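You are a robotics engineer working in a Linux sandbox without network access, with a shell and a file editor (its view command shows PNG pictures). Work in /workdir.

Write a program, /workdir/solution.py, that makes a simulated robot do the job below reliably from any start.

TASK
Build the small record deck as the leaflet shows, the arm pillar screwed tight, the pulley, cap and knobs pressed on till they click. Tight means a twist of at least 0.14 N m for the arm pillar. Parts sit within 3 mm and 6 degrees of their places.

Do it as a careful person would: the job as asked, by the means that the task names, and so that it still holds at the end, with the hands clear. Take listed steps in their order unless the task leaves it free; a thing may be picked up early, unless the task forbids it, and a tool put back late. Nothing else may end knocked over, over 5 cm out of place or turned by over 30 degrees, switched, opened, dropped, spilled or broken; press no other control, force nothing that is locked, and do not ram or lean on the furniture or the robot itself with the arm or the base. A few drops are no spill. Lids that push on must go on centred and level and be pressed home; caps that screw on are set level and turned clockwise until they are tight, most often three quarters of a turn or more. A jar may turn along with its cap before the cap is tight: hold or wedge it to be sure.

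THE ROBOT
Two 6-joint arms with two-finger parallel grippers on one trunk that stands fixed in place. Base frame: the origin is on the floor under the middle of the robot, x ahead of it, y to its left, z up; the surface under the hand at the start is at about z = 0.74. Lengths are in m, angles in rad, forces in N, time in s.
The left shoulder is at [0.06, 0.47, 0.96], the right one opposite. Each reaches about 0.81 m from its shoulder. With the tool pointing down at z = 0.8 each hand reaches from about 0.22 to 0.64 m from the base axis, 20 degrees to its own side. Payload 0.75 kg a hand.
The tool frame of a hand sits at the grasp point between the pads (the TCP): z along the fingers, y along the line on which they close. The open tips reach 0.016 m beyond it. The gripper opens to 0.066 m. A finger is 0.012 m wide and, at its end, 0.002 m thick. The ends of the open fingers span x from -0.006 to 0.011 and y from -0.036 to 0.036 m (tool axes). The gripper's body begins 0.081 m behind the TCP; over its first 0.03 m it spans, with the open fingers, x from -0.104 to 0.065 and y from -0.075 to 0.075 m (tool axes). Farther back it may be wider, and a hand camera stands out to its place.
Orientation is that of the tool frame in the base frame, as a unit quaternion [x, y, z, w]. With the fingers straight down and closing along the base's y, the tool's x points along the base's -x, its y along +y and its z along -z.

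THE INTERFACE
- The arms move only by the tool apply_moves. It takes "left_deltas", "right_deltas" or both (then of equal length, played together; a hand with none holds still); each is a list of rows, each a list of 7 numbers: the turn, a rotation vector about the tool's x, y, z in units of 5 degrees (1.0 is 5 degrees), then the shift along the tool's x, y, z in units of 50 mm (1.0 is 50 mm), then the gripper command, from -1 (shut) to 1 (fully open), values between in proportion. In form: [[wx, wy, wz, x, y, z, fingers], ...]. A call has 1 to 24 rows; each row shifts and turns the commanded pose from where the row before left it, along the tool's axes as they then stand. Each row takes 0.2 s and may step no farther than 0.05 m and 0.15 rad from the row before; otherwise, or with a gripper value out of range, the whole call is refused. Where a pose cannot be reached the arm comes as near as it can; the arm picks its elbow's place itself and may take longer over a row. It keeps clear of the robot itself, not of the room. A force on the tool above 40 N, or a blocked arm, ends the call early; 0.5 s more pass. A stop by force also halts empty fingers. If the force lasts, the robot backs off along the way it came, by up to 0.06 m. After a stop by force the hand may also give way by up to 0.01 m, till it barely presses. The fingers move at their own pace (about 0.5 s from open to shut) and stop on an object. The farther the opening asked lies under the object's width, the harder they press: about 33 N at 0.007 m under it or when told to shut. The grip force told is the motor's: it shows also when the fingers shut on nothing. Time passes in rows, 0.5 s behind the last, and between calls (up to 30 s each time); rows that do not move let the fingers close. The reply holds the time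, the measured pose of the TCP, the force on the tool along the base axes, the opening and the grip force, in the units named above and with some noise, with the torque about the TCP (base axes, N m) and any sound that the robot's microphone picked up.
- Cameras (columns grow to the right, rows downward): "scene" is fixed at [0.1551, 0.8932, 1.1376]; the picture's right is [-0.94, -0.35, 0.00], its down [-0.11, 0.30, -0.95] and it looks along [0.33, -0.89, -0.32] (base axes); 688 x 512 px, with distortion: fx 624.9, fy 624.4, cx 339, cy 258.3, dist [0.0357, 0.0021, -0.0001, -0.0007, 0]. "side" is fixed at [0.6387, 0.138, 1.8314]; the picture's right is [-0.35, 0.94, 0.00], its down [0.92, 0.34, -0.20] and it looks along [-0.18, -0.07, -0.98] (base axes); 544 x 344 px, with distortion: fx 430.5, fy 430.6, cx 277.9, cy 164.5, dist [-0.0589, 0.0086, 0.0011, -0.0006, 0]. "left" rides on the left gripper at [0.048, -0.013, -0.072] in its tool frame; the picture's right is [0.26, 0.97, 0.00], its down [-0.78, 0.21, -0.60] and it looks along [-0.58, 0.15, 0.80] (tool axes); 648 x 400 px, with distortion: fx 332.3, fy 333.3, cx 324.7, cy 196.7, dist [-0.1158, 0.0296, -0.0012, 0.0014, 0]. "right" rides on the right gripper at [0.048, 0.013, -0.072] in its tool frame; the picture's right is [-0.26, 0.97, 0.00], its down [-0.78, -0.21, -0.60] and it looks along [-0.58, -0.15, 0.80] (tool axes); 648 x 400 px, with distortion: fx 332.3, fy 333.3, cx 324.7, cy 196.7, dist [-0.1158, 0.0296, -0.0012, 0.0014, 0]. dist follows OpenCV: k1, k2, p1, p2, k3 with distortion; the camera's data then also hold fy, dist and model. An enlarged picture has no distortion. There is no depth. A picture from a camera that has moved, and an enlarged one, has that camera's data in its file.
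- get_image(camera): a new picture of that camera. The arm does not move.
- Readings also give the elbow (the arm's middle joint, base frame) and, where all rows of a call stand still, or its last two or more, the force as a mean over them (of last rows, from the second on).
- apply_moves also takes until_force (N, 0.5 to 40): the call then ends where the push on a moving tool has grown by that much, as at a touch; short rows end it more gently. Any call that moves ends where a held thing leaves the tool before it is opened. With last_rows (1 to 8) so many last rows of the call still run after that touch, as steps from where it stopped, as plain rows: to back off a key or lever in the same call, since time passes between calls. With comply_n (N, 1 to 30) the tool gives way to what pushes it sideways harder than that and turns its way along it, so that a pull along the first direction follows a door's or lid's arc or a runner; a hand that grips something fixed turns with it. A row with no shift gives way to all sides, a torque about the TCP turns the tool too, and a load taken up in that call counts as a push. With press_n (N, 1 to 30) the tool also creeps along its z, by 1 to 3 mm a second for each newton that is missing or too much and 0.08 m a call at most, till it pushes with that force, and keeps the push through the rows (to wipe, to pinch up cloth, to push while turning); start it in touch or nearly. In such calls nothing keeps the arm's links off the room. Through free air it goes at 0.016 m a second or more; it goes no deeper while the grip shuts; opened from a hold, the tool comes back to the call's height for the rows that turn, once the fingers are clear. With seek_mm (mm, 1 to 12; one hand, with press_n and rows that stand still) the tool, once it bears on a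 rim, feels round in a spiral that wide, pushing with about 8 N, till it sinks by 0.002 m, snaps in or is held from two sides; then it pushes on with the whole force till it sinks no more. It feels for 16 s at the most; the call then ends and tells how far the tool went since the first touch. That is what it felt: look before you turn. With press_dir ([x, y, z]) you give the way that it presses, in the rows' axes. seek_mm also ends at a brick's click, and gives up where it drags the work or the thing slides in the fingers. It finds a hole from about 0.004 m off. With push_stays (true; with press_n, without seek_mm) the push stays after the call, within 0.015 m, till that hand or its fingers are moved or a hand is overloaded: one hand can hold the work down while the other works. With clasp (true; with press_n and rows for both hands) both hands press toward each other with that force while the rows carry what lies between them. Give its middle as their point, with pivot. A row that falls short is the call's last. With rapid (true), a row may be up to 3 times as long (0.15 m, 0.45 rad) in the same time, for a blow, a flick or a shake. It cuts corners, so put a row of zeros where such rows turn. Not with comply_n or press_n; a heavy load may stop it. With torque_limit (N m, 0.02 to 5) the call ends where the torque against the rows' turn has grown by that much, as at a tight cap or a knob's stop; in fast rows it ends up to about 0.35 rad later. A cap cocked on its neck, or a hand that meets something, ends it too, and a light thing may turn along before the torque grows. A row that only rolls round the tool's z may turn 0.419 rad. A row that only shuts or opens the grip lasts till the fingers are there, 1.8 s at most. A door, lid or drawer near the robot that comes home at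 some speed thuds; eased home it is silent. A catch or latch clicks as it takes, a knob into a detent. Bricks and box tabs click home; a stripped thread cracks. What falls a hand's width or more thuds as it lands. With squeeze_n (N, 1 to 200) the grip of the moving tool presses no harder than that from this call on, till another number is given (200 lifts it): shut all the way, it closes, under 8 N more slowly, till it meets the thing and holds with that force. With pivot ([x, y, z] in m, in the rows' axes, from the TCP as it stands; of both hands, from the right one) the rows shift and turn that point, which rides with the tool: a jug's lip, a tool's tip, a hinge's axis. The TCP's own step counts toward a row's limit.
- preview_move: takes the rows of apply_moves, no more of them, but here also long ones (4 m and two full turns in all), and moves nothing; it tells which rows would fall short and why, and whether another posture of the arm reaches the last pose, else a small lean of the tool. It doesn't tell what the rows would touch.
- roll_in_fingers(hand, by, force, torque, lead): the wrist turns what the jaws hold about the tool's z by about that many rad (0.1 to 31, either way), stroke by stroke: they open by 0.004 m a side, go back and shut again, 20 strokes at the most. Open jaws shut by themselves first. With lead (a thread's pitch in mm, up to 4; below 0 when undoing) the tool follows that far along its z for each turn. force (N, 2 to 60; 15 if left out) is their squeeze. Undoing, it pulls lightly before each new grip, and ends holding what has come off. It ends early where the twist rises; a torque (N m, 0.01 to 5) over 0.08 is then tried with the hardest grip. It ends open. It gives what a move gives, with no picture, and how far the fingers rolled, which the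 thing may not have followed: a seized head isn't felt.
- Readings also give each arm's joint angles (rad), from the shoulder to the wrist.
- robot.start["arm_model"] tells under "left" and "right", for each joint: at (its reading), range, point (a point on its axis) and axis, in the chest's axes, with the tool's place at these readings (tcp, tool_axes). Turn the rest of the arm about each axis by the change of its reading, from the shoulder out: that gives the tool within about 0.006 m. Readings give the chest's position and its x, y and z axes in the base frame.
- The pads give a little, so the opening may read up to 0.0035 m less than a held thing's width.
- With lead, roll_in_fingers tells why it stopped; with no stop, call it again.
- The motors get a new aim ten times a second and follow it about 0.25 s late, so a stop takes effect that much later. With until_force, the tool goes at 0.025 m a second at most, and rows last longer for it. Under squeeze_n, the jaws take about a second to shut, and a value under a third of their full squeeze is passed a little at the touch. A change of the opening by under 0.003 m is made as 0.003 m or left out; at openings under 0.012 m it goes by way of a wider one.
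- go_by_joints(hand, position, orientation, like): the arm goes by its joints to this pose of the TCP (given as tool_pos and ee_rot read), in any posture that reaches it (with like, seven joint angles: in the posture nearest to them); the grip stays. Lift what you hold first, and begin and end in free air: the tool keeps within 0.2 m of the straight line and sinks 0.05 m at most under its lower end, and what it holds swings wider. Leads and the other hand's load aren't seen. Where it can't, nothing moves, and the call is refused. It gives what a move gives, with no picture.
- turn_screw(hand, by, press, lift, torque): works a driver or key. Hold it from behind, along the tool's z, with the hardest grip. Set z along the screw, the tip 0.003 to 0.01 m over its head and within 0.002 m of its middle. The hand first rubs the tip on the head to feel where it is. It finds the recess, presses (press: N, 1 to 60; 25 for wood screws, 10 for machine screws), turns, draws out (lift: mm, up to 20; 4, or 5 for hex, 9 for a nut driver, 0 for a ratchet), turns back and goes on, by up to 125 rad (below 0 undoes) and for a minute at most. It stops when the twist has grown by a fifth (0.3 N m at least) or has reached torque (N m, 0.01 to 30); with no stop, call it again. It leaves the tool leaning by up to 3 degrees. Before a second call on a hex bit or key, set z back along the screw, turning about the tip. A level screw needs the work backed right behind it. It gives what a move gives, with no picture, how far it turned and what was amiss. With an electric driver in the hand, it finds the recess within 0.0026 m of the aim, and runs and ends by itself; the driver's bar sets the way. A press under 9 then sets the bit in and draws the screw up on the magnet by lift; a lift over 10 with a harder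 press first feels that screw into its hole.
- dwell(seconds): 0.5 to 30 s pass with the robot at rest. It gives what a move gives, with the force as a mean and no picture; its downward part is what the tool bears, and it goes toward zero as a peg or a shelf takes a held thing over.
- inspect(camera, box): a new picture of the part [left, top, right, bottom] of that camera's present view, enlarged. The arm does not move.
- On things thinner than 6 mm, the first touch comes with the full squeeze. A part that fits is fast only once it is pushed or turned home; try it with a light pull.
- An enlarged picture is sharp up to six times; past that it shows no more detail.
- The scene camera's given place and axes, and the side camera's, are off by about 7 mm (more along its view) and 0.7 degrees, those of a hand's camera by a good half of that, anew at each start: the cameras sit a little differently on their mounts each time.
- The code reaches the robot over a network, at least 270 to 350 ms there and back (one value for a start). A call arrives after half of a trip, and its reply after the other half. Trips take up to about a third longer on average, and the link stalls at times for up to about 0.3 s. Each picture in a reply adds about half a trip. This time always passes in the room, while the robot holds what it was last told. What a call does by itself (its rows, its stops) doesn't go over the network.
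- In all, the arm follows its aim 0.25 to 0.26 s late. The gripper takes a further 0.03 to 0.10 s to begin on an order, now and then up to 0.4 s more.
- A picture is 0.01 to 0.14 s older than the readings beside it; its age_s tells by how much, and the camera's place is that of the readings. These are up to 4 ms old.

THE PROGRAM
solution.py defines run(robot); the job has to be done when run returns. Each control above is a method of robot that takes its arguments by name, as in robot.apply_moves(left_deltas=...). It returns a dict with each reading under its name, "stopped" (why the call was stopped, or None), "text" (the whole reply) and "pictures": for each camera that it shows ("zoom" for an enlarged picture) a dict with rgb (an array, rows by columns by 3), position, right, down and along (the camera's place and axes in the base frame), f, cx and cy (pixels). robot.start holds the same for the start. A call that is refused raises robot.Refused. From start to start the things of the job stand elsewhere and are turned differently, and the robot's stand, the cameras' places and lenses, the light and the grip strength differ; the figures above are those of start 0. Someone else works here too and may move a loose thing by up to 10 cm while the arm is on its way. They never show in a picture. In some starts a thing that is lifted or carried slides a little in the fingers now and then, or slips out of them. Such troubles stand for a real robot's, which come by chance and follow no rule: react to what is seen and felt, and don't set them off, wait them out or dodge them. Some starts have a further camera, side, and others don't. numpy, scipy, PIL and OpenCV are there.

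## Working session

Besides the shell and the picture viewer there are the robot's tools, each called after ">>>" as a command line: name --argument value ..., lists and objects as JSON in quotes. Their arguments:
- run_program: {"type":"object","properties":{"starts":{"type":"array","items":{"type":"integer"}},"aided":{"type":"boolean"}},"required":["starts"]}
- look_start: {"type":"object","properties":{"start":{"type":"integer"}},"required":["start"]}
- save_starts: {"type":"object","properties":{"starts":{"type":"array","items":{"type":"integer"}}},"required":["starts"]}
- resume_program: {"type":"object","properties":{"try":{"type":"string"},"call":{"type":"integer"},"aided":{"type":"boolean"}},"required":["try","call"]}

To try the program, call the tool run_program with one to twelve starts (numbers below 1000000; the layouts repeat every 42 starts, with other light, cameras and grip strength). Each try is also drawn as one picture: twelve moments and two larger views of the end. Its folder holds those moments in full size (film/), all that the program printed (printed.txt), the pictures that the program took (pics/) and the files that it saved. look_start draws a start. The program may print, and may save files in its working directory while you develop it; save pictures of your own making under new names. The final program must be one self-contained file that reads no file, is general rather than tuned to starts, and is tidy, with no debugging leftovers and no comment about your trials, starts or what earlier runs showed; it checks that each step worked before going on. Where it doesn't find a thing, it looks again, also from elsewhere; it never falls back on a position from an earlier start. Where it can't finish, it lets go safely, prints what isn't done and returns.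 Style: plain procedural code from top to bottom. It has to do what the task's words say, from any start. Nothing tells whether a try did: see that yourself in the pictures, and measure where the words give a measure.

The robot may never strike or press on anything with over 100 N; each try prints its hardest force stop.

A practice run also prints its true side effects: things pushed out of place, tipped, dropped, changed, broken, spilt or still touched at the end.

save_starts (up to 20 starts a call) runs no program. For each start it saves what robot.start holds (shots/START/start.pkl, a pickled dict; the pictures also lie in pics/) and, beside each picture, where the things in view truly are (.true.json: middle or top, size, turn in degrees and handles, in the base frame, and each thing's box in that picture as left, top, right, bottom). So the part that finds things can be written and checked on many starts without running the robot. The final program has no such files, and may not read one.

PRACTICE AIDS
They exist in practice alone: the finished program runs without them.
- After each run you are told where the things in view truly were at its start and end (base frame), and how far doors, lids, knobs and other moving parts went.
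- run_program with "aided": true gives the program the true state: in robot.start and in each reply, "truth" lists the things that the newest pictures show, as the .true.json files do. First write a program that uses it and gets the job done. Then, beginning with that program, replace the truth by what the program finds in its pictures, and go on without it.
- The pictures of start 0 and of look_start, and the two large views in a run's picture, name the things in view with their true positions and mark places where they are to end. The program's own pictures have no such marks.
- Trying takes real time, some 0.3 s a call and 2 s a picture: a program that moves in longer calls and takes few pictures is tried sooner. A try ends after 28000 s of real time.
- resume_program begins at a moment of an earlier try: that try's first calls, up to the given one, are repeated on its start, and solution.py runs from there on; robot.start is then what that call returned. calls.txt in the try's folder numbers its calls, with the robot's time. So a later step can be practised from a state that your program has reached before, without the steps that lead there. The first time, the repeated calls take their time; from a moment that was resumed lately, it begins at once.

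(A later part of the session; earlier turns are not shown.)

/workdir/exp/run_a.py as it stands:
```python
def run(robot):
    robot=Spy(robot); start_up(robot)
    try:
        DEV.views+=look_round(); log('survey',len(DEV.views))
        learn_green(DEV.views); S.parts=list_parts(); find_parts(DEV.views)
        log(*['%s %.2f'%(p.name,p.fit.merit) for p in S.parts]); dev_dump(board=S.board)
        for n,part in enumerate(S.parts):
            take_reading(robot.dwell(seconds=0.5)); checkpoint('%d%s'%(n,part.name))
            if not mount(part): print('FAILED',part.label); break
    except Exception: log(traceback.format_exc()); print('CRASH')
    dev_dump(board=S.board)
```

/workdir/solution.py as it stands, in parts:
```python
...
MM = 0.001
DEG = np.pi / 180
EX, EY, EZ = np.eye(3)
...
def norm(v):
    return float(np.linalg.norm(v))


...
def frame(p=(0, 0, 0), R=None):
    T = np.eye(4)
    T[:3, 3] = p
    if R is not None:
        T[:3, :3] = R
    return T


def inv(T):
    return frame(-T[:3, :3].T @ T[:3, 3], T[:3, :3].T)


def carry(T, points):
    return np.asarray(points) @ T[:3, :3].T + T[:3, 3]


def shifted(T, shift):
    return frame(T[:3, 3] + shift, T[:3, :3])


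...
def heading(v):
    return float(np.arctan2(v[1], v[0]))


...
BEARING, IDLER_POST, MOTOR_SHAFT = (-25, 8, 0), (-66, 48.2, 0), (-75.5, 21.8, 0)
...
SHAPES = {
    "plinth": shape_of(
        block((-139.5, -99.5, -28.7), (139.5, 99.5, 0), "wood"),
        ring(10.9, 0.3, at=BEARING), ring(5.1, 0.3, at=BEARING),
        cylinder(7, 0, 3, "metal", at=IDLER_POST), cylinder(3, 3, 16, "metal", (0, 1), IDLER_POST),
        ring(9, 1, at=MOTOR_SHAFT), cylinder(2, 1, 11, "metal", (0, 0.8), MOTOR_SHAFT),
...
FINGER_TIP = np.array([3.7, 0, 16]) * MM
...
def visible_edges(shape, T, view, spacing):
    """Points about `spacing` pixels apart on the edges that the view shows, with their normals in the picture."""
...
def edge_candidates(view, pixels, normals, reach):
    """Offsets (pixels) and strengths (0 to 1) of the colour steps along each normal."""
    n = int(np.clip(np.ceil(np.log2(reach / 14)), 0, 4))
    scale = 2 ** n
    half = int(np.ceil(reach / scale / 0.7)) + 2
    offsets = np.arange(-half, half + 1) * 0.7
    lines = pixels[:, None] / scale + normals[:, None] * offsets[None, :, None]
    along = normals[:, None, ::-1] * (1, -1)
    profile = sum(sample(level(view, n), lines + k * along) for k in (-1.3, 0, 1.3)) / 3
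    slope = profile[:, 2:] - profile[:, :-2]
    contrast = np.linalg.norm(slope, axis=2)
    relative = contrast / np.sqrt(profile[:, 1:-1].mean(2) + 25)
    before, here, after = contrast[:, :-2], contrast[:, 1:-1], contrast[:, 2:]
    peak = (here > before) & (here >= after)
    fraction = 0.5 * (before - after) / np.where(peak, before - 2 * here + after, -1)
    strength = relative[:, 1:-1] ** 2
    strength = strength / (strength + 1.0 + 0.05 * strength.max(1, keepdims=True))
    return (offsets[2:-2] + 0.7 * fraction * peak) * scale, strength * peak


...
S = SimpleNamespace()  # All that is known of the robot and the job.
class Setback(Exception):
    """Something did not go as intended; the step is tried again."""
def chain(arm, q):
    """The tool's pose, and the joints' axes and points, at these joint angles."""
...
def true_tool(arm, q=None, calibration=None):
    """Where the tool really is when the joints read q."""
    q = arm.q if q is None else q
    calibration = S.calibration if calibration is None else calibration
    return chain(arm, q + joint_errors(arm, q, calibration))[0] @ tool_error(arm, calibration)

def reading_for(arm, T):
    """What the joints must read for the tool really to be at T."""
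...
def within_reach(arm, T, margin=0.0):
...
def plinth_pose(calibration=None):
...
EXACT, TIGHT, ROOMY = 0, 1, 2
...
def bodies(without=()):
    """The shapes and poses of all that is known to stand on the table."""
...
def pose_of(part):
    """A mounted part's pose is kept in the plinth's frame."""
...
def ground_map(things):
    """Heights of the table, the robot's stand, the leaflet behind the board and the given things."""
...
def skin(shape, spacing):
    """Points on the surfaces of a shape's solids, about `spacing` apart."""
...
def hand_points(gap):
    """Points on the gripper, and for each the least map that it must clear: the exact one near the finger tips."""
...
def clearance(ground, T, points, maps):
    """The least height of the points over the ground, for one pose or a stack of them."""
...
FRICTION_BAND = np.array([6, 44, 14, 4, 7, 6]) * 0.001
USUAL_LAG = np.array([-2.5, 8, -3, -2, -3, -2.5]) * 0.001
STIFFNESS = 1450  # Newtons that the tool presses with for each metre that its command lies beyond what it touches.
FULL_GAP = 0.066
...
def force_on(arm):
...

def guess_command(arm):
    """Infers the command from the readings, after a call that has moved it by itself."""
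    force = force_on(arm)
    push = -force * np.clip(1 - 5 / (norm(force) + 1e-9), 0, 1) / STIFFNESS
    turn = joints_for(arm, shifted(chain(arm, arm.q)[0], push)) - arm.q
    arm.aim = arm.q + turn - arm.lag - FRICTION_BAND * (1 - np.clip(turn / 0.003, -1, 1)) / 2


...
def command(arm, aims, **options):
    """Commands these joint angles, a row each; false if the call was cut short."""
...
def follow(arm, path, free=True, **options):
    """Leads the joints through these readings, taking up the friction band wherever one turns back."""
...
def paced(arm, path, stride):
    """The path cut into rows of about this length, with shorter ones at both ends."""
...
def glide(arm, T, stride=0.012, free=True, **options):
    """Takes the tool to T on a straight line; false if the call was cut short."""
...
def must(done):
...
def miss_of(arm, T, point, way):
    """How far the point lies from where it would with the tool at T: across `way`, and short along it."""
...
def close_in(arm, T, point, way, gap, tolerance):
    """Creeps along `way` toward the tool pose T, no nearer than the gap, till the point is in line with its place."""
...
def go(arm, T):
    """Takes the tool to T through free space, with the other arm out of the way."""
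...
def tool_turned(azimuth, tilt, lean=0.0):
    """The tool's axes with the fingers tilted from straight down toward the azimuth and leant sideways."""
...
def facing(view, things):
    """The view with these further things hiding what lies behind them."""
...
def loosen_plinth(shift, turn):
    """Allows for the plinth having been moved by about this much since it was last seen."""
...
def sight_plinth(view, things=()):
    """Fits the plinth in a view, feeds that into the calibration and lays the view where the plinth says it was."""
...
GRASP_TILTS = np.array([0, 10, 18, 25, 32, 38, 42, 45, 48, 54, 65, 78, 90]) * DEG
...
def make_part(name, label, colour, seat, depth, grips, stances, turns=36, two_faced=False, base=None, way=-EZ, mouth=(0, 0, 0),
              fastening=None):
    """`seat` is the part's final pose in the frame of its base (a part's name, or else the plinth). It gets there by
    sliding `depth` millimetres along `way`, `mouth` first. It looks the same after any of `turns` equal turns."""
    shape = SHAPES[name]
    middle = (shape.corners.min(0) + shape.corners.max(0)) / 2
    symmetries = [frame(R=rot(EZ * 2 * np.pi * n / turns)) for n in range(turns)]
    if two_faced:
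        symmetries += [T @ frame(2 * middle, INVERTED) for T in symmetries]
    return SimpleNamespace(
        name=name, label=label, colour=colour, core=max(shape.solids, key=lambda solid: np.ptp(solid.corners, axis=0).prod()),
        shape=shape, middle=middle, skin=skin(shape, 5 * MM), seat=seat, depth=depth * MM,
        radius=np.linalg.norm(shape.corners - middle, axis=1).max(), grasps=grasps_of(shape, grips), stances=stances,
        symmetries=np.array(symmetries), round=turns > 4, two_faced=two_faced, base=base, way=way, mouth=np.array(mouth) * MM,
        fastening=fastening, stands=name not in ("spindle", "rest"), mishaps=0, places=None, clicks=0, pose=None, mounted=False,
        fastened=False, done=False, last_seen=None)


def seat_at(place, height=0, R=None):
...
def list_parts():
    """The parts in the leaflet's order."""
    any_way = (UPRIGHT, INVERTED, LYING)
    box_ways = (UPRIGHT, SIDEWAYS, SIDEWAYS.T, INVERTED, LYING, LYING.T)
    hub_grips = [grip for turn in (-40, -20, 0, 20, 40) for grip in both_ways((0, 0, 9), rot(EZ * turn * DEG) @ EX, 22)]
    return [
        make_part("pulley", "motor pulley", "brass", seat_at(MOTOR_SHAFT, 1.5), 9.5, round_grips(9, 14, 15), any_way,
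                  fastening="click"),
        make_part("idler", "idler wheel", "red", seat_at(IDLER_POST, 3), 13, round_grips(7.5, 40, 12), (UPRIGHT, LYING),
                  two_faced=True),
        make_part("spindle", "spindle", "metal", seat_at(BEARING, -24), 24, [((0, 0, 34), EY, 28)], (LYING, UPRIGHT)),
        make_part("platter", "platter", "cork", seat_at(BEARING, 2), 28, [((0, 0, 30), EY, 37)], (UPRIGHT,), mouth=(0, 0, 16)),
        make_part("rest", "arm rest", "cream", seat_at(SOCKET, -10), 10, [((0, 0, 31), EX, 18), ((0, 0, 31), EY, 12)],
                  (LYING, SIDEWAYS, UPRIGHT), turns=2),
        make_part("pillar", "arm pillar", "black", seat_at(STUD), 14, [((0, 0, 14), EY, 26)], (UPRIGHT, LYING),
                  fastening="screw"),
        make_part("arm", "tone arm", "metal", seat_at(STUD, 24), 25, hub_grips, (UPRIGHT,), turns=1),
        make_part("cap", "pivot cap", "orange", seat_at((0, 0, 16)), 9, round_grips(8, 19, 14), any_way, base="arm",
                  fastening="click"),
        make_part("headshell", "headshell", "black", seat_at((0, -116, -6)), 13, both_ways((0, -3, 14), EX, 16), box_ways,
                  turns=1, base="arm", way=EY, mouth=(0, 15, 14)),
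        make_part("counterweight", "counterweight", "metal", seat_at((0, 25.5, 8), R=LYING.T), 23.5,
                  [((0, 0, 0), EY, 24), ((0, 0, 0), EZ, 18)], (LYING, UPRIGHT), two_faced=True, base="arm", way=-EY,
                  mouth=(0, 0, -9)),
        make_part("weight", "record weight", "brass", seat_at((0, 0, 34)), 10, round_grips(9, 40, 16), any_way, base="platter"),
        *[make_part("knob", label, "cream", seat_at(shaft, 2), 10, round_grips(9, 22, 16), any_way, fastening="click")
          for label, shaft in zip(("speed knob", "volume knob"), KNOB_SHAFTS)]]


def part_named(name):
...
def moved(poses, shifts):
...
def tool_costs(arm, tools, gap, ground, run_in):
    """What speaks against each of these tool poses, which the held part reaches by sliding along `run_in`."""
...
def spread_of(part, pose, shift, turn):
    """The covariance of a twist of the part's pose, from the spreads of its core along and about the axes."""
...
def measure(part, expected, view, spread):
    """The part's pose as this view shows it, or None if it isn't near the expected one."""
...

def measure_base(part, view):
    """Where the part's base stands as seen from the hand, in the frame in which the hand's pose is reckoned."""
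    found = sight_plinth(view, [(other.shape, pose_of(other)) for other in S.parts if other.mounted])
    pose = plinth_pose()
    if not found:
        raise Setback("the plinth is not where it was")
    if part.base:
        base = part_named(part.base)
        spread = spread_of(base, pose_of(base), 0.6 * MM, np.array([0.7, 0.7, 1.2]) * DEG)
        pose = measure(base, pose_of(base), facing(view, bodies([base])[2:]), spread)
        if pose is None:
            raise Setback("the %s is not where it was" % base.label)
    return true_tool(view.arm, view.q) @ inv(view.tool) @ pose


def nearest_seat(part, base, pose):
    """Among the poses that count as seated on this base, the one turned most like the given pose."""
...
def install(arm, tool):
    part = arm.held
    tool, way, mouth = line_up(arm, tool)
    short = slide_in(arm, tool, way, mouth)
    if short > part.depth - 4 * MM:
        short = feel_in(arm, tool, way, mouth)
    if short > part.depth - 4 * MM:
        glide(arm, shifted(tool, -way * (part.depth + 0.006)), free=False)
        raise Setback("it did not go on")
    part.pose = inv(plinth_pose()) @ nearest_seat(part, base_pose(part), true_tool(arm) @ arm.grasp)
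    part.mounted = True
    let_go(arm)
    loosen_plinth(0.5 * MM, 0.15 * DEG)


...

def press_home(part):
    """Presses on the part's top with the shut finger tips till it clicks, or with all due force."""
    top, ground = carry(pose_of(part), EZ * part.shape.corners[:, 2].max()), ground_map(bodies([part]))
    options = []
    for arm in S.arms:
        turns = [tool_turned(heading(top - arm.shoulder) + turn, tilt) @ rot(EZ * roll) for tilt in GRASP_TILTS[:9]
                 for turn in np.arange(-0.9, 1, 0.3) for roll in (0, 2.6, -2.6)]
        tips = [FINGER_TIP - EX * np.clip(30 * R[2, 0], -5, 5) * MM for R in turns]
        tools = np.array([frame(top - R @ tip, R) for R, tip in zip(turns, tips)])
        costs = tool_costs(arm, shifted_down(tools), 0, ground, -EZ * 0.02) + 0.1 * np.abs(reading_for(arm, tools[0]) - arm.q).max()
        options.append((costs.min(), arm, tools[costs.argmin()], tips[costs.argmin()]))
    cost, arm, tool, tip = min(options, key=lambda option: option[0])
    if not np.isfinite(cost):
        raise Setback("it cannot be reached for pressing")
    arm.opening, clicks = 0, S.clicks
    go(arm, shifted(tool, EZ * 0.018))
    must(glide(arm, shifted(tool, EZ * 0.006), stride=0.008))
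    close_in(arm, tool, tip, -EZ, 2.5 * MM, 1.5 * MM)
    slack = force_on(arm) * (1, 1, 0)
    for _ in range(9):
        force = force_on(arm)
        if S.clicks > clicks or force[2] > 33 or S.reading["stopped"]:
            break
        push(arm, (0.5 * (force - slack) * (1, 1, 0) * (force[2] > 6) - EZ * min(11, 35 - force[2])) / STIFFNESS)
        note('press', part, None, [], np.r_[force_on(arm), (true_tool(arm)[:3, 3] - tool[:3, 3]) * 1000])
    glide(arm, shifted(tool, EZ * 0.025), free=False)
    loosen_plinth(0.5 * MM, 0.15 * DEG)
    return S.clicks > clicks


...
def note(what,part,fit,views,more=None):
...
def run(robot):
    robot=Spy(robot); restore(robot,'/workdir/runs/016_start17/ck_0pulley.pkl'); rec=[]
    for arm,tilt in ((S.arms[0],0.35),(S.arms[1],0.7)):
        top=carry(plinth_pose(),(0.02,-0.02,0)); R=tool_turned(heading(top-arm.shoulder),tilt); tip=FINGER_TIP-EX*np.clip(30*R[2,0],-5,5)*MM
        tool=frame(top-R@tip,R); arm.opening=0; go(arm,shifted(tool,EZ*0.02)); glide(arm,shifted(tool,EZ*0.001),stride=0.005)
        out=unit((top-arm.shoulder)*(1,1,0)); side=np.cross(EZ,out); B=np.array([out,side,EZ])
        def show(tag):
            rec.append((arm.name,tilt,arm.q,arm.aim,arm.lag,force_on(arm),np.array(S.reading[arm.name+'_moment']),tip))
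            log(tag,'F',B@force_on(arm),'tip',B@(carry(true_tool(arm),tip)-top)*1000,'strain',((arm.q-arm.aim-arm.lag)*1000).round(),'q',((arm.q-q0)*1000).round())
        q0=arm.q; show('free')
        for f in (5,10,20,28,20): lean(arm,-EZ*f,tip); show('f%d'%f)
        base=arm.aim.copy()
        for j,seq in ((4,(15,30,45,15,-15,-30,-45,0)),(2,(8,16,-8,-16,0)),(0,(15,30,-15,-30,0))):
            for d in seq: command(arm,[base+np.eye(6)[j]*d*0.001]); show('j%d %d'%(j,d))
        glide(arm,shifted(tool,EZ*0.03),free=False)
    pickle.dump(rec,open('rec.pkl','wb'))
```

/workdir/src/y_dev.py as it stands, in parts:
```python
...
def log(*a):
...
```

```bash
cd /workdir; cat > ed.py <<'E'
import re
def sub(f,a,b):
    f='/workdir/src/'+[x for x in __import__('os').listdir('/workdir/src') if x.startswith(f+'_')][0]
    s=open(f).read(); assert s.count(a)==1,(f,s.count(a),a); open(f,'w').write(s.replace(a,b))
def func(f,name,new):
    """replace a whole top-level function"""
    f='/workdir/src/'+[x for x in __import__('os').listdir('/workdir/src') if x.startswith(f+'_')][0]
    s=open(f).read(); m=re.search(r'^def %s\(.*?(?=\n\n\n|\Z)'%name,s,re.S|re.M); assert m,name
    end=m.end()
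    if not new: end=min(len(s),end+3)
    out=s[:m.start()]+new.strip('\n')+s[end:]
    open(f,'w').write(out.rstrip('\n')+'\n')
E
python3 - <<'E'
import sys; sys.path.insert(0,'/workdir')
from ed import *
sub('c','np.where(peak, before - 2 * here + after, -1)','np.minimum(before - 2 * here + after, -1e-3)')
sub('f','STIFFNESS = 1450  # Newtons that the tool presses with for each metre that its command lies beyond what it touches.','JOINT_STIFFNESS = np.array([140, 265, 227, 75, 75, 25])  # N m for each radian that a joint is held off its command.')
func('f','guess_command','''
def strain_for(arm, force, point):
    """How far the command must lie beyond the joints for this point of the tool to press with this force."""
    tool, axes, points = chain(arm, arm.q)
    return np.cross(axes, carry(tool, point) - points) @ force / JOINT_STIFFNESS


def guess_command(arm):
    """Infers the command from the readings, after a call that has set it to the measured pose."""
    bearing = strain_for(arm, -EZ * np.clip(force_on(arm)[2] - 3, 0, 8), np.zeros(3))
    arm.aim = arm.q + bearing - arm.lag - FRICTION_BAND * (0.5, 0, 0.5, 0.5, 0.5, 0.5)
''')
func('f','push','''
def lean(arm, force, point):
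    """Makes a point of the tool press on what it touches with this force; false if the call was cut short."""
    strain = strain_for(arm, force, point)
    edge = np.clip(strain / 0.01, -1, 1) * (0.5, 1, 1, 0, 0, 0)
    return command(arm, np.linspace(arm.aim, arm.q + strain - arm.lag - FRICTION_BAND * (1 - edge) / 2, 4)[1:])
''')
func('f','travel','''
def way_up(arm, q, ground, points):
    """Joint readings that lead straight up from q till these points on the tool are well clear of everything."""
    path, T = [q], true_tool(arm, q)
    while len(path) < 10 and clearance(ground, T, points, ROOMY) < 0.012 and within_reach(arm, shifted(T, EZ * 0.008), -0.05):
        T = shifted(T, EZ * 0.008)
        path.append(reading_for(arm, T))
    return np.array(path)


def travel(arm, goal):
    """Swings the joints to these readings, in an arch high enough to clear everything."""
    points = hand_points(max(arm.gap, arm.opening))[0]
    if arm.held:
        points = np.r_[points, carry(arm.grasp, arm.held.skin)]
    ground = ground_map(bodies())
    up, down = way_up(arm, arm.q, ground, points), way_up(arm, goal, ground, points)[::-1]
    if norm(true_tool(arm, goal)[:2, 3] - true_tool(arm)[:2, 3]) < 0.004 and np.abs(goal - arm.q).max() < 0.15:
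        up, down = up[:1], down[-1:]
    share = np.linspace(0, 1, 61)[:, None]
    arch = np.minimum(1, 7 * np.minimum(share, 1 - share)) * np.array([0, -1, 0, 0, 0, 0])
    across = np.clip(1.2 * share - 0.1, 0, 1)
    best = None
    for height in np.arange(0, 0.65, 0.05):
        path = up[-1] + (across if height else share) * (down[0] - up[-1]) + height * arch
        tools = np.array([true_tool(arm, q) for q in path])
        free = clearance(ground, tools, points, ROOMY)
        ends = [free[end] - 0.004 + 0.5 * np.linalg.norm(tools[:, :3, 3] - tools[end, :3, 3], axis=1) for end in (0, -1)]
        lack = (np.minimum(0.012, np.minimum(*ends)) - free).max()
        if best is None or lack < best[0]:
            best = (lack, path)
        if lack <= 0:
            break
    path = np.r_[paced(arm, up, 0.012)[:-2], paced(arm, np.r_[best[1], down], 0.022 if arm.held else 0.032)]
    if not follow(arm, path):
        raise Setback("the arm was stopped on its way")
''')
sub('h','seat_at(BEARING, -24), 24,','seat_at(BEARING, -22), 22,')
sub('h','seat_at(IDLER_POST, 3), 13','seat_at(IDLER_POST, 3.2), 13')
sub('h','skin=skin(shape, 5 * MM)','skin=skin(shape, (8 if name == "platter" else 5) * MM)')
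func('k','measure_base','''
def measure_base(part, view):
    """Where the part's base stands as seen from the hand, in the frame in which the hand's pose is reckoned."""
    things, pose = [(other.shape, pose_of(other)) for other in S.parts if other.mounted], plinth_pose()
    if len(visible_edges(SHAPES["plinth"], pose, facing(view, things), 4)[0]) > 70:
        if not sight_plinth(view, things):
            raise Setback("the plinth is not where it was")
        pose = plinth_pose()
    if part.base:
        base = part_named(part.base)
        spread = spread_of(base, pose_of(base), 0.6 * MM, np.array([0.7, 0.7, 1.2]) * DEG)
        pose = measure(base, pose_of(base), facing(view, bodies([base])[2:]), spread)
        if pose is None:
            raise Setback("the %s is not where it was" % base.label)
    return true_tool(view.arm, view.q) @ inv(view.tool) @ pose
''')
sub('k','''    part.pose = inv(plinth_pose()) @ nearest_seat''','''    for force in (7, 12):
        if 2 * MM < short and part.fastening != "screw":
            must(lean(arm, way * force, mouth))
            across, short = miss_of(arm, tool, mouth, way)
            note('lean', part, None, [], np.r_[np.r_[short, across] * 1000, force_on(arm)])
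    part.pose = inv(plinth_pose()) @ nearest_seat''')
func('k','press_home','''
def plan_press(part):
    """The arm and the tool pose for pressing on the middle of the part's top, and the point of the tips that does it."""
    top, ground = carry(pose_of(part), EZ * part.shape.corners[:, 2].max()), ground_map(bodies([part]))
    options = []
    for arm in S.arms:
        turns = [tool_turned(heading(top - arm.shoulder) + turn, tilt) for tilt in GRASP_TILTS[:10]
                 for turn in np.arange(-0.9, 1, 0.3)]
        tips = [FINGER_TIP - EX * np.clip(30 * R[2, 0], -5, 5) * MM for R in turns]
        tools = np.array([frame(top - R @ tip, R) for R, tip in zip(turns, tips)])
        costs = tool_costs(arm, moved(tools, -EZ * 2 * MM), 0, ground, -EZ * 0.02)
        options.append((costs.min(), arm, tools[costs.argmin()], tips[costs.argmin()]))
    cost, arm, tool, tip = min(options, key=lambda option: option[0])
    if not np.isfinite(cost):
        raise Setback("it cannot be reached for pressing")
    return arm, tool, tip


def press_home(part):
    """Presses on the part's top with the shut finger tips till it clicks, or with all due force."""
    arm, tool, tip = plan_press(part)
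    arm.opening, clicks = 0, S.clicks
    go(arm, shifted(tool, EZ * 0.015))
    must(glide(arm, shifted(tool, EZ * 0.005), stride=0.008))
    close_in(arm, tool, tip, -EZ, 1 * MM, 1.2 * MM)
    for force in (6, 14, 22, 28, 33, 33):
        across, short = miss_of(arm, tool, tip, -EZ)
        if S.clicks > clicks or norm(across) > 6 * MM or force_on(arm)[2] > 35 or not lean(arm, 800 * across - EZ * force, tip):
            break
        note('press', part, None, [], np.r_[force, force_on(arm), (carry(true_tool(arm), tip) - carry(tool, tip)) * 1000])
    lean(arm, np.zeros(3), tip)
    glide(arm, shifted(tool, EZ * 0.02), free=False)
    loosen_plinth(0.5 * MM, 0.15 * DEG)
    return S.clicks > clicks
''')
func('k','shifted_down','')
E
sed -i 's/if not mount(part): print(.FAILED.,part.label); break/if not mount(part):\n                print("FAILED",part.label)\n                if any(a.held for a in S.arms): break/' exp/run_a.py; ./mk exp/run_a.py; grep -n "STIFFNESS" solution.py | head
```

```text
2074 solution.py
691:JOINT_STIFFNESS = np.array([140, 265, 227, 75, 75, 25])  # N m for each radian that a joint is held off its command.
717:    return np.cross(axes, carry(tool, point) - points) @ force / JOINT_STIFFNESS
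```

>>> run_program --starts '[2,4,8,17]' --aided true

```text
start 2: the program ran to its end; ended at 1118 s after 535 calls; force stops 0; side effects: rd weight is still touched; picture: runs/019_start2/film.png
truly, at the start (base frame, m): deck plinth middle [0.394, -0.169, 0.776], turned -89.0 degrees; idler wheel middle [0.298, 0.26, 0.753], turned -125.0 degrees; platter spindle middle [0.416, 0.086, 0.785], turned 61.0 degrees; deck platter middle [0.449, 0.242, 0.767], turned -102.0 degrees; record weight middle [0.581, -0.352, 0.758], turned -27.0 degrees; arm rest middle [0.38, -0.475, 0.776], turned -90.0 degrees; tone arm middle [0.463, -0.335, 0.77], turned -90.0 degrees; counterweight middle [0.5, -0.478, 0.762], turned 101.0 degrees; headshell middle [0.441, -0.375, 0.76], turned -21.0 degrees; motor pulley middle [0.294, 0.024, 0.757], turned -70.0 degrees; arm pillar middle [0.431, -0.48, 0.763], turned 81.0 degrees; pivot cap middle [0.481, -0.404, 0.757], turned 40.0 degrees; deck knob middle [0.596, -0.455, 0.752], turned 70.0 degrees; deck knob middle [0.324, -0.465, 0.758], turned -76.0 degrees; record deck parts board middle [0.425, -0.14, 0.756], turned -90.0 degrees; record deck leaflet middle [0.764, -0.088, 0.873], turned -88.0 degrees
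truly, at the end (base frame, m): deck plinth middle [0.402, -0.172, 0.776], turned -86.0 degrees; idler wheel middle [0.446, -0.103, 0.795], turned 98.0 degrees; platter spindle middle [0.408, -0.147, 0.799], turned -173.0 degrees; deck platter middle [0.409, -0.147, 0.807], turned -177.0 degrees; record weight middle [0.581, -0.352, 0.758], turned -27.0 degrees; arm rest middle [0.39, -0.279, 0.798], turned -86.0 degrees; tone arm middle [0.428, -0.277, 0.818], turned -84.0 degrees; counterweight middle [0.504, -0.273, 0.839], turned 90.0 degrees; headshell middle [0.35, -0.268, 0.796], turned 89.0 degrees; motor pulley middle [0.419, -0.096, 0.795], turned -75.0 degrees; arm pillar middle [0.465, -0.273, 0.811], turned -21.0 degrees; pivot cap middle [0.465, -0.273, 0.833], turned 52.0 degrees; deck knob middle [0.596, -0.455, 0.752], turned 71.0 degrees; deck knob middle [0.324, -0.465, 0.758], turned -76.0 degrees; record deck parts board middle [0.425, -0.14, 0.756], turned -90.0 degrees; record deck leaflet middle [0.764, -0.088, 0.873], turned -88.0 degrees
arm rest: it did not go on
arm rest: it did not go on
headshell: the plinth is not where it was
headshell: the plinth is not where it was
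headshell: the plinth is not where it was
headshell: the plinth is not where it was
FAILED headshell
counterweight: the plinth is not where it was
counterweight: the plinth is not where it was
counterweight: the plinth is not where it was
counterweight: the plinth is not where it was
FAILED counterweight

start 4: the program ran to its end; ended at 1097 s after 530 calls; force stops 3, the hardest at 40 N; side effects: rd button is still touched; picture: runs/019_start4/film.png
truly, at the start (base frame, m): deck plinth middle [0.518, -0.048, 0.776], turned -91.0 degrees; idler wheel middle [0.406, 0.253, 0.756], turned 3.0 degrees; platter spindle middle [0.404, 0.323, 0.785], turned -160.0 degrees; deck platter middle [0.595, 0.273, 0.767], turned 16.0 degrees; record weight middle [0.663, -0.377, 0.758], turned -119.0 degrees; arm rest middle [0.48, -0.383, 0.776], turned -91.0 degrees; tone arm middle [0.565, -0.243, 0.77], turned -91.0 degrees; counterweight middle [0.374, -0.355, 0.762], turned 90.0 degrees; headshell middle [0.41, -0.256, 0.76], turned -122.0 degrees; motor pulley middle [0.38, 0.159, 0.757], turned 51.0 degrees; arm pillar middle [0.545, -0.383, 0.774], turned -91.0 degrees; pivot cap middle [0.455, -0.343, 0.757], turned 135.0 degrees; deck knob middle [0.431, -0.212, 0.758], turned -173.0 degrees; deck knob middle [0.685, -0.316, 0.758], turned 166.0 degrees; record deck parts board middle [0.528, -0.048, 0.756], turned -91.0 degrees
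truly, at the end (base frame, m): deck plinth middle [0.5, -0.052, 0.776], turned -93.0 degrees; idler wheel middle [0.553, 0.011, 0.795], turned 70.0 degrees; platter spindle middle [0.51, -0.028, 0.799], turned 117.0 degrees; deck platter middle [0.51, -0.028, 0.807], turned 25.0 degrees; record weight middle [0.632, -0.386, 0.758], turned -121.0 degrees; arm rest middle [0.474, -0.155, 0.798], turned -93.0 degrees; tone arm middle [0.54, -0.152, 0.815], turned -86.0 degrees; counterweight middle [0.345, -0.352, 0.762], turned 88.0 degrees; headshell middle [0.384, -0.255, 0.76], turned -125.0 degrees; motor pulley middle [0.527, 0.022, 0.796], turned -45.0 degrees; arm pillar middle [0.549, -0.16, 0.811], turned -99.0 degrees; pivot cap middle [0.573, -0.155, 0.879], turned -177.0 degrees; deck knob middle [0.407, -0.212, 0.758], turned -175.0 degrees; deck knob middle [0.656, -0.326, 0.758], turned 163.0 degrees; record deck parts board middle [0.511, -0.052, 0.756], turned -93.0 degrees; record deck leaflet middle [0.862, -0.069, 0.873], turned -90.0 degrees
motor pulley: it has not clicked
motor pulley: it has not clicked
motor pulley: it has not clicked
motor pulley: it has not clicked
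FAILED motor pulley
arm pillar: it is no longer where it was
tone arm: the arm was stopped on its way
tone arm: the arm was stopped on its way
tone arm: the plinth is not where it was
tone arm: the plinth is not where it was
FAILED tone arm
pivot cap: the tone arm is not where it was
pivot cap: the tone arm is not where it was
pivot cap: the tone arm is not where it was
pivot cap: the tone arm is not where it was
FAILED pivot cap

start 8: the program ran to its end; ended at 1163 s after 574 calls; force stops 4, the hardest at 40 N; side effects: rd weight is still touched; picture: runs/019_start8/film.png
truly, at the start (base frame, m): deck plinth middle [0.455, -0.085, 0.776], turned -90.0 degrees; idler wheel middle [0.306, 0.137, 0.756], turned -93.0 degrees; platter spindle middle [0.425, 0.304, 0.785], turned -178.0 degrees; deck platter middle [0.545, 0.22, 0.767], turned -176.0 degrees; record weight middle [0.511, -0.389, 0.758], turned -72.0 degrees; arm rest middle [0.42, -0.42, 0.776], turned -90.0 degrees; tone arm middle [0.503, -0.28, 0.77], turned -90.0 degrees; counterweight middle [0.618, -0.389, 0.762], turned 101.0 degrees; headshell middle [0.529, -0.316, 0.76], turned 88.0 degrees; motor pulley middle [0.587, 0.097, 0.757], turned -88.0 degrees; arm pillar middle [0.323, -0.421, 0.763], turned -47.0 degrees; pivot cap middle [0.353, -0.328, 0.757], turned 5.0 degrees; deck knob middle [0.328, -0.045, 0.758], turned 117.0 degrees; deck knob middle [0.318, -0.374, 0.758], turned -169.0 degrees; record deck parts board middle [0.465, -0.085, 0.756], turned -90.0 degrees
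truly, at the end (base frame, m): deck plinth middle [0.462, -0.086, 0.776], turned -87.0 degrees; idler wheel middle [0.508, -0.018, 0.795], turned -140.0 degrees; platter spindle middle [0.469, -0.061, 0.799], turned -154.0 degrees; deck platter middle [0.469, -0.062, 0.807], turned -164.0 degrees; record weight middle [0.512, -0.389, 0.758], turned -72.0 degrees; arm rest middle [0.447, -0.193, 0.798], turned -87.0 degrees; tone arm middle [0.485, -0.191, 0.818], turned -87.0 degrees; counterweight middle [0.564, -0.189, 0.853], turned 92.0 degrees; headshell middle [0.393, -0.197, 0.796], turned -92.0 degrees; motor pulley middle [0.48, -0.01, 0.796], turned -100.0 degrees; arm pillar middle [0.522, -0.189, 0.811], turned -106.0 degrees; pivot cap middle [0.522, -0.189, 0.833], turned 18.0 degrees; deck knob middle [0.328, -0.045, 0.758], turned 117.0 degrees; deck knob middle [0.319, -0.374, 0.758], turned -169.0 degrees; record deck parts board middle [0.465, -0.085, 0.756], turned -90.0 degrees; record deck leaflet middle [0.77, -0.139, 0.873], turned -94.0 degrees
motor pulley: it has not clicked
motor pulley: it has not clicked
motor pulley: it has not clicked
motor pulley: it has not clicked
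FAILED motor pulley
pivot cap: the tone arm is not where it was
pivot cap: the tone arm is not where it was
pivot cap: the tone arm is not where it was
headshell: the plinth is not where it was
headshell: the plinth is not where it was
headshell: it is not on its seat
headshell: it is no longer where it was
FAILED headshell
counterweight: the tone arm is not where it was
counterweight: the plinth is not where it was
counterweight: the plinth is not where it was
counterweight: the plinth is not where it was
FAILED counterweight

start 17: the program ran to its end; ended at 847 s after 338 calls; force stops 1, the hardest at 40 N; side effects: rd platter is still touched; picture: runs/019_start17/film.png
truly, at the start (base frame, m): deck plinth middle [0.465, 0.01, 0.776], turned -90.0 degrees; idler wheel middle [0.356, 0.235, 0.756], turned 169.0 degrees; platter spindle middle [0.357, 0.408, 0.775], turned 135.0 degrees; deck platter middle [0.505, 0.337, 0.767], turned 98.0 degrees; record weight middle [0.614, -0.267, 0.758], turned -31.0 degrees; arm rest middle [0.43, -0.325, 0.776], turned -90.0 degrees; tone arm middle [0.513, -0.185, 0.77], turned -90.0 degrees; counterweight middle [0.513, -0.32, 0.762], turned 40.0 degrees; headshell middle [0.316, -0.325, 0.76], turned -161.0 degrees; motor pulley middle [0.32, 0.016, 0.757], turned 56.0 degrees; arm pillar middle [0.397, -0.268, 0.763], turned 64.0 degrees; pivot cap middle [0.456, -0.242, 0.757], turned 64.0 degrees; deck knob middle [0.318, -0.144, 0.758], turned 17.0 degrees; deck knob middle [0.316, -0.281, 0.758], turned -47.0 degrees; record deck parts board middle [0.475, 0.01, 0.756], turned -90.0 degrees
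truly, at the end (base frame, m): deck plinth middle [0.465, 0.01, 0.776], turned -90.0 degrees; idler wheel middle [0.514, 0.075, 0.795], turned -130.0 degrees; platter spindle middle [0.357, 0.408, 0.775], turned 135.0 degrees; deck platter middle [0.471, 0.033, 0.862], turned 37.0 degrees; record weight middle [0.614, -0.267, 0.758], turned -31.0 degrees; arm rest middle [0.43, -0.325, 0.776], turned -90.0 degrees; tone arm middle [0.513, -0.185, 0.77], turned -90.0 degrees; counterweight middle [0.513, -0.32, 0.762], turned 40.0 degrees; headshell middle [0.316, -0.325, 0.76], turned -161.0 degrees; motor pulley middle [0.487, 0.085, 0.795], turned 70.0 degrees; arm pillar middle [0.474, 0.04, 0.81], turned -90.0 degrees; pivot cap middle [0.456, -0.242, 0.757], turned 64.0 degrees; deck knob middle [0.318, -0.144, 0.758], turned 17.0 degrees; deck knob middle [0.316, -0.281, 0.758], turned -47.0 degrees; record deck parts board middle [0.475, 0.01, 0.756], turned -90.0 degrees; record deck leaflet middle [0.806, 0.116, 0.873], turned -95.0 degrees
spindle: it is not on its seat
spindle: it is no longer where it was
spindle: no hand can bring it to its place
spindle: no hand can bring it to its place
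FAILED spindle
platter: it did not go on
platter: it did not go on
platter: it did not go on
platter: it did not go on
FAILED platter
```

```bash
cd /workdir; cat > lg <<'E'
#!/bin/bash
# lg RUN FROM_TAG TO_TAG [extra-exclude-regex]
awk "/CHECKPOINT $2/{f=1} /CHECKPOINT $3/{if(f&&n++)exit} f{n++;print}" /workdir/runs/$1/log.txt | egrep -v "${4:-zzzz}" | sed -E 's/ +/ /g; s/np.float64//g; s/merit 0.00 //; s/plinth plinth/plinth/; s/^ ?([0-9]+) [0-9]+ /\1 /; s/\[ /[/g; s/ \]/]/g' | cut -c1-${W:-150}
E
chmod +x lg; ./lg 019_start2 3platter 6arm " close |plinth plinth| turn "; ./lg 019_start2 5pillar 6arm | grep " turn " | head -40
```

```text
189 CHECKPOINT 3platter 189
194 #84 examine platter merit 0.73 edge 0.77 n 1226 at [450.86 249.55 766.9] axis [0. -0. 1.] 
194 #85 plan platter ('left', 38, (0.26), (0.42))
196 #86 measure platter merit 0.69 edge 0.82 n 305 moved [0.91 -2.6 0.66 -0.22 -0.21 0.] 
201 #91 closed platter [36.6 0.03 0.06 -0.44]
203 #92 measure platter merit 0.75 edge 0.89 n 237 moved [-0.79 -0.29 0.19 0.16 0.08 -0.07] 
206 #93 measure platter merit 0.73 edge 0.87 n 239 moved [-0.04 0.36 -0.24 0.19 0.07 0.06] 
209 #94 measure platter merit 0.72 edge 0.86 n 253 moved [-0.01 -0.17 0.09 -0.11 0. -0.02] 
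212 #98 slide platter [25.5 27.38 -0.08 0.81 -0. -1.9 2. -1.4]
213 #99 slide platter [22. 21.65 0.01 -0.15 -0. 1. -2.8 -1.4]
214 #100 slide platter [15.65 16.64 0.15 -0.19 -0. 1.8 -2.1 -1.9]
215 #101 slide platter [9.65 10.04 0.21 -0.7 -0. 0.3 -0.8 -1.3]
216 #102 slide platter [3.65 3.12 0.68 -0.87 -0. -4. 3.8 -1.1]
217 #103 slide platter [-2.88 3.11 0.21 1.04 -0. -2.4 1.6 0.9]
218 #104 lean platter [2.29 0.76 0.88 -0. 0.8 -0.9 10.3]
219 #105 lean platter [1.49 1.47 -0.53 -0. -0.9 -0.5 14.3]
226 #107 measure platter merit 0.72 edge 0.87 n 695 moved [0.44 0.46 2.41 0.23 -0.19 0.] 
226 #108 seated platter [-25.45 8.45 4.41]
226 #109 error platter [2.41 0.63 0.3]
227 CHECKPOINT 4rest 227
231 #110 examine rest merit 0.57 edge 0.63 n 643 at [391.98 -468.86 778.58] axis [-0.04 -0.02 1.] 
231 #111 plan rest ('right', 0, (0.0), (0.02))
233 #112 measure rest merit 0.65 edge 0.66 n 351 moved [0.4 -0.91 0.06 -1.38 -0.45 0.1] 
237 #116 closed rest [17. -1.09 0.15 1.3]
239 #117 measure rest merit 0.53 edge 0.52 n 463 moved [1.05 -0.12 0.16 -0.07 -0.59 -0.26] 
241 #118 measure rest merit 0.47 edge 0.55 n 468 moved [-0.01 -0.09 -0.07 -0.1 -0.28 0.] 
244 #121 measure rest merit 0.46 edge 0.55 n 212 moved [-0.18 -0. -0.19 0.01 0.15 0.05] 
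247 #125 slide rest [7.5 10.13 -0.01 -0.07 0. -1. -2. 13.3]
248 #126 slide rest [4. 9.9 -1.39 -0.28 -0. -1.9 -2.8 18.8]
249 #127 seek rest (array([9.59, 6.1 , -6.87, 0.]), array([-8.3, -9.5, 15.4]), ['chest position: [-0.0002, 0.0002, 0.9601]', 'chest axes: [[1.0, 0.0, 
250 #128 SETBACK rest it did not go on
253 #129 measure rest merit 0.44 edge 0.53 n 481 moved [-0.44 -0.33 0.78 -0.53 1.53 0.07] 
256 #132 measure rest merit 0.46 edge 0.55 n 216 moved [-0.36 -0.02 -0.16 -0.04 0.27 0.09] 
258 #135 slide rest [7.5 10.19 -0.05 -0.74 0. 0.9 0.5 15.5]
259 #136 slide rest [4. 10.04 -1. -0.9 -0. -2.8 -0.6 18.6]
260 #137 seek rest (array([10.14, 8.95, -0.46, 0.01]), array([-3. , -6.1, 8.3]), ['chest position: [-0.0001, 0.0002, 0.9601]', 'chest axes: [[1.0, 0.0
261 #138 SETBACK rest it did not go on
264 #139 measure rest merit 0.40 edge 0.49 n 475 moved [-1.98 0.33 0.65 0.55 3.06 0.28] 
267 #142 measure rest merit 0.42 edge 0.50 n 222 moved [-0.3 0.06 -0.12 0.1 -0.12 0.01] 
269 #145 slide rest [7.5 8.28 -0.05 0.06 -0. -0.8 -0.9 1.9]
270 #146 slide rest [4. 4.66 0.2 -0.28 0. -0.5 -0.4 2.7]
271 #147 slide rest [-2. -1.37 -0.18 -0.3 -0. -3.5 -0.4 2.1]
272 #148 slide rest [-3. -2.46 -0.28 -0.39 -0. -3.4 -1.2 2.3]
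277 #150 measure rest merit 0.40 edge 0.50 n 308 moved [0.81 0.37 -2.84 -0.28 -1.11 -0.44] 
277 #151 seated rest [104.66 -19.17 -12.84]
277 #152 error rest [-2.84 0.89 1.22]
278 CHECKPOINT 5pillar 278
282 #153 examine pillar merit 0.66 edge 0.80 n 518 at [444.99 -473.6 765.82] axis [-0.11 -0.99 0.] 
282 #154 plan pillar ('right', 32, (0.23), (0.33))
284 #155 measure pillar merit 0.79 edge 0.87 n 325 moved [-0.31 -0.42 0.46 0.11 -0.01 -0.17] 
288 #159 closed pillar [24.8 0.14 1.01 -0.81]
290 #160 measure pillar merit 0.78 edge 0.87 n 273 moved [-0.06 -1.3 -0.74 -0.22 -0.02 -0.14] 
293 #161 measure pillar merit 0.74 edge 0.82 n 274 moved [0.16 0.13 0. 0.08 -0.09 -0.14] 
296 #164 measure pillar merit 0.67 edge 0.75 n 145 moved [-0.27 0.05 -0.01 0.04 0.15 0.04] 
304 #172 slide pillar [11.5 12.78 -0.56 -0.42 0. 3.2 1.1 1.6]
305 #173 slide pillar [8. 8.47 -0.22 -0.41 0. 2.2 0.3 1.8]
306 #174 slide pillar [2. 5.75 -0.45 -0. -0. 1.6 -0.2 8.7]
307 #175 slide pillar [-3. 5.77 -0.56 -0.03 -0. -1.1 -2.5 16.8]
312 #177 measure pillar merit 0.61 edge 0.79 n 264 moved [-0.06 0.51 5.48 0.06 -0.25 -0.] 
312 #178 seated pillar [104.49 54.95 5.48]
312 #179 error pillar [5.48 0.51 0.25]
312 #180 stroke pillar ('right', (180.0), 0.25394491649726186)
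314 #181 measure pillar merit 0.63 edge 0.69 n 297 moved [-0.4 -0.44 0.14 -0.14 0.04 -0.] 
320 #187 closed pillar [24.4 -0.43 0.21 -3.1]
327 #191 screwed pillar [([0.45, -0.273, 0.815], 151.0)]
335 #195 screwed pillar [([0.45, -0.273, 0.814], -27.0)]
343 #199 screwed pillar [([0.45, -0.273, 0.814], 155.0)]
351 #203 screwed pillar [([0.449, -0.274, 0.813], -26.0)]
359 #207 screwed pillar [([0.45, -0.274, 0.812], 154.0)]
367 #211 screwed pillar [([0.45, -0.274, 0.812], -26.0)]
375 #215 screwed pillar [([0.45, -0.274, 0.811], 155.0)]
383 #219 screwed pillar [([0.45, -0.274, 0.811], -24.0)]
390 #220 measure pillar merit 0.55 edge 0.83 n 262 moved [0.09 0.17 0.65 0.05 -0.3 -0.] 
390 #221 seated pillar [104.83 55.1 0.65]
390 #222 error pillar [0.65 0.2 0.3]
321 #188 turn pillar [0. -0.05 0.06 -0.03 0.05 -7.3 -5.4 3.7 -0.31 24.4]
322 #189 turn pillar [0. -0.03 -0.08 -0.05 0.03 2.2 2.6 -8.9 -0.75 24.4]
323 #190 turn pillar [0. 0. 0.12 -0.01 0. 3.6 2.4 -5.1 -0.9 24.4]
329 #192 turn pillar [1. -0.01 -0.09 -0.09 0.01 -9.9 -4.4 10.6 2.26 24.4]
330 #193 turn pillar [1. -0.01 -0.07 0.11 0.01 2. 3.4 0.2 1.48 24.4]
331 #194 turn pillar [1. -0. 0.05 -0.15 0. 1.3 1.3 -0.1 1.61 24.4]
337 #196 turn pillar [2. -0.05 -0.06 -0.05 0.05 -7.8 -3.1 9.7 0.9 24.4]
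338 #197 turn pillar [2. 0.01 0.01 0.1 -0.01 6.6 4.4 0.1 0.45 24.4]
339 #198 turn pillar [2. 0. 0.09 -0.05 0. 5.6 2.5 0.1 0.31 24.4]
345 #200 turn pillar [3. -0.04 -0.11 0.1 0.04 -4.6 -2.5 6.4 -1.21 24.4]
346 #201 turn pillar [3. -0.03 0.07 0.01 0.03 5.6 5.4 -3.2 -1.88 24.4]
347 #202 turn pillar [3. -0.01 0.01 0.22 0.01 10.1 4.2 0. -1.97 24.4]
353 #204 turn pillar [4. -0.04 -0.18 0.04 0.04 -9.3 -2.8 7.8 0.28 24.4]
354 #205 turn pillar [4. -0.05 -0.01 0.13 0.05 3.5 3.2 0.3 -0.25 24.4]
355 #206 turn pillar [4. -0.04 0.01 0.27 0.04 4.7 2.9 0.9 -0.48 24.4]
361 #208 turn pillar [5. -0.04 0.01 0.02 0.04 -7.8 -3.2 4.3 -1. 24.4]
362 #209 turn pillar [5. -0.03 -0.02 0.2 0.03 2.8 2.2 -0.2 -1.34 24.4]
363 #210 turn pillar [5. 0. 0.16 -0.02 0. 1.8 0.8 -0.3 -1.5 24.1]
369 #212 turn pillar [6. -0.02 0.08 -0.19 0.02 -12.6 -6.3 8.5 1.2 24.8]
370 #213 turn pillar [6. -0.01 -0.07 0.13 0.01 2.3 2. -0.2 0.87 24.8]
371 #214 turn pillar [6. 0.01 0.1 0.19 -0.01 2.8 2.7 -0.8 0.49 24.8]
377 #216 turn pillar [7. -0.05 -0.16 0.07 0.05 -7.2 -2.8 6.6 -0.08 24.8]
378 #217 turn pillar [7. -0.02 -0.01 0.3 0.02 6.7 4.1 -0.2 -0.58 24.8]
379 #218 turn pillar [7. -0.21 -0.1 0.21 0.21 5.8 5. 0. -0.73 24.8]
```

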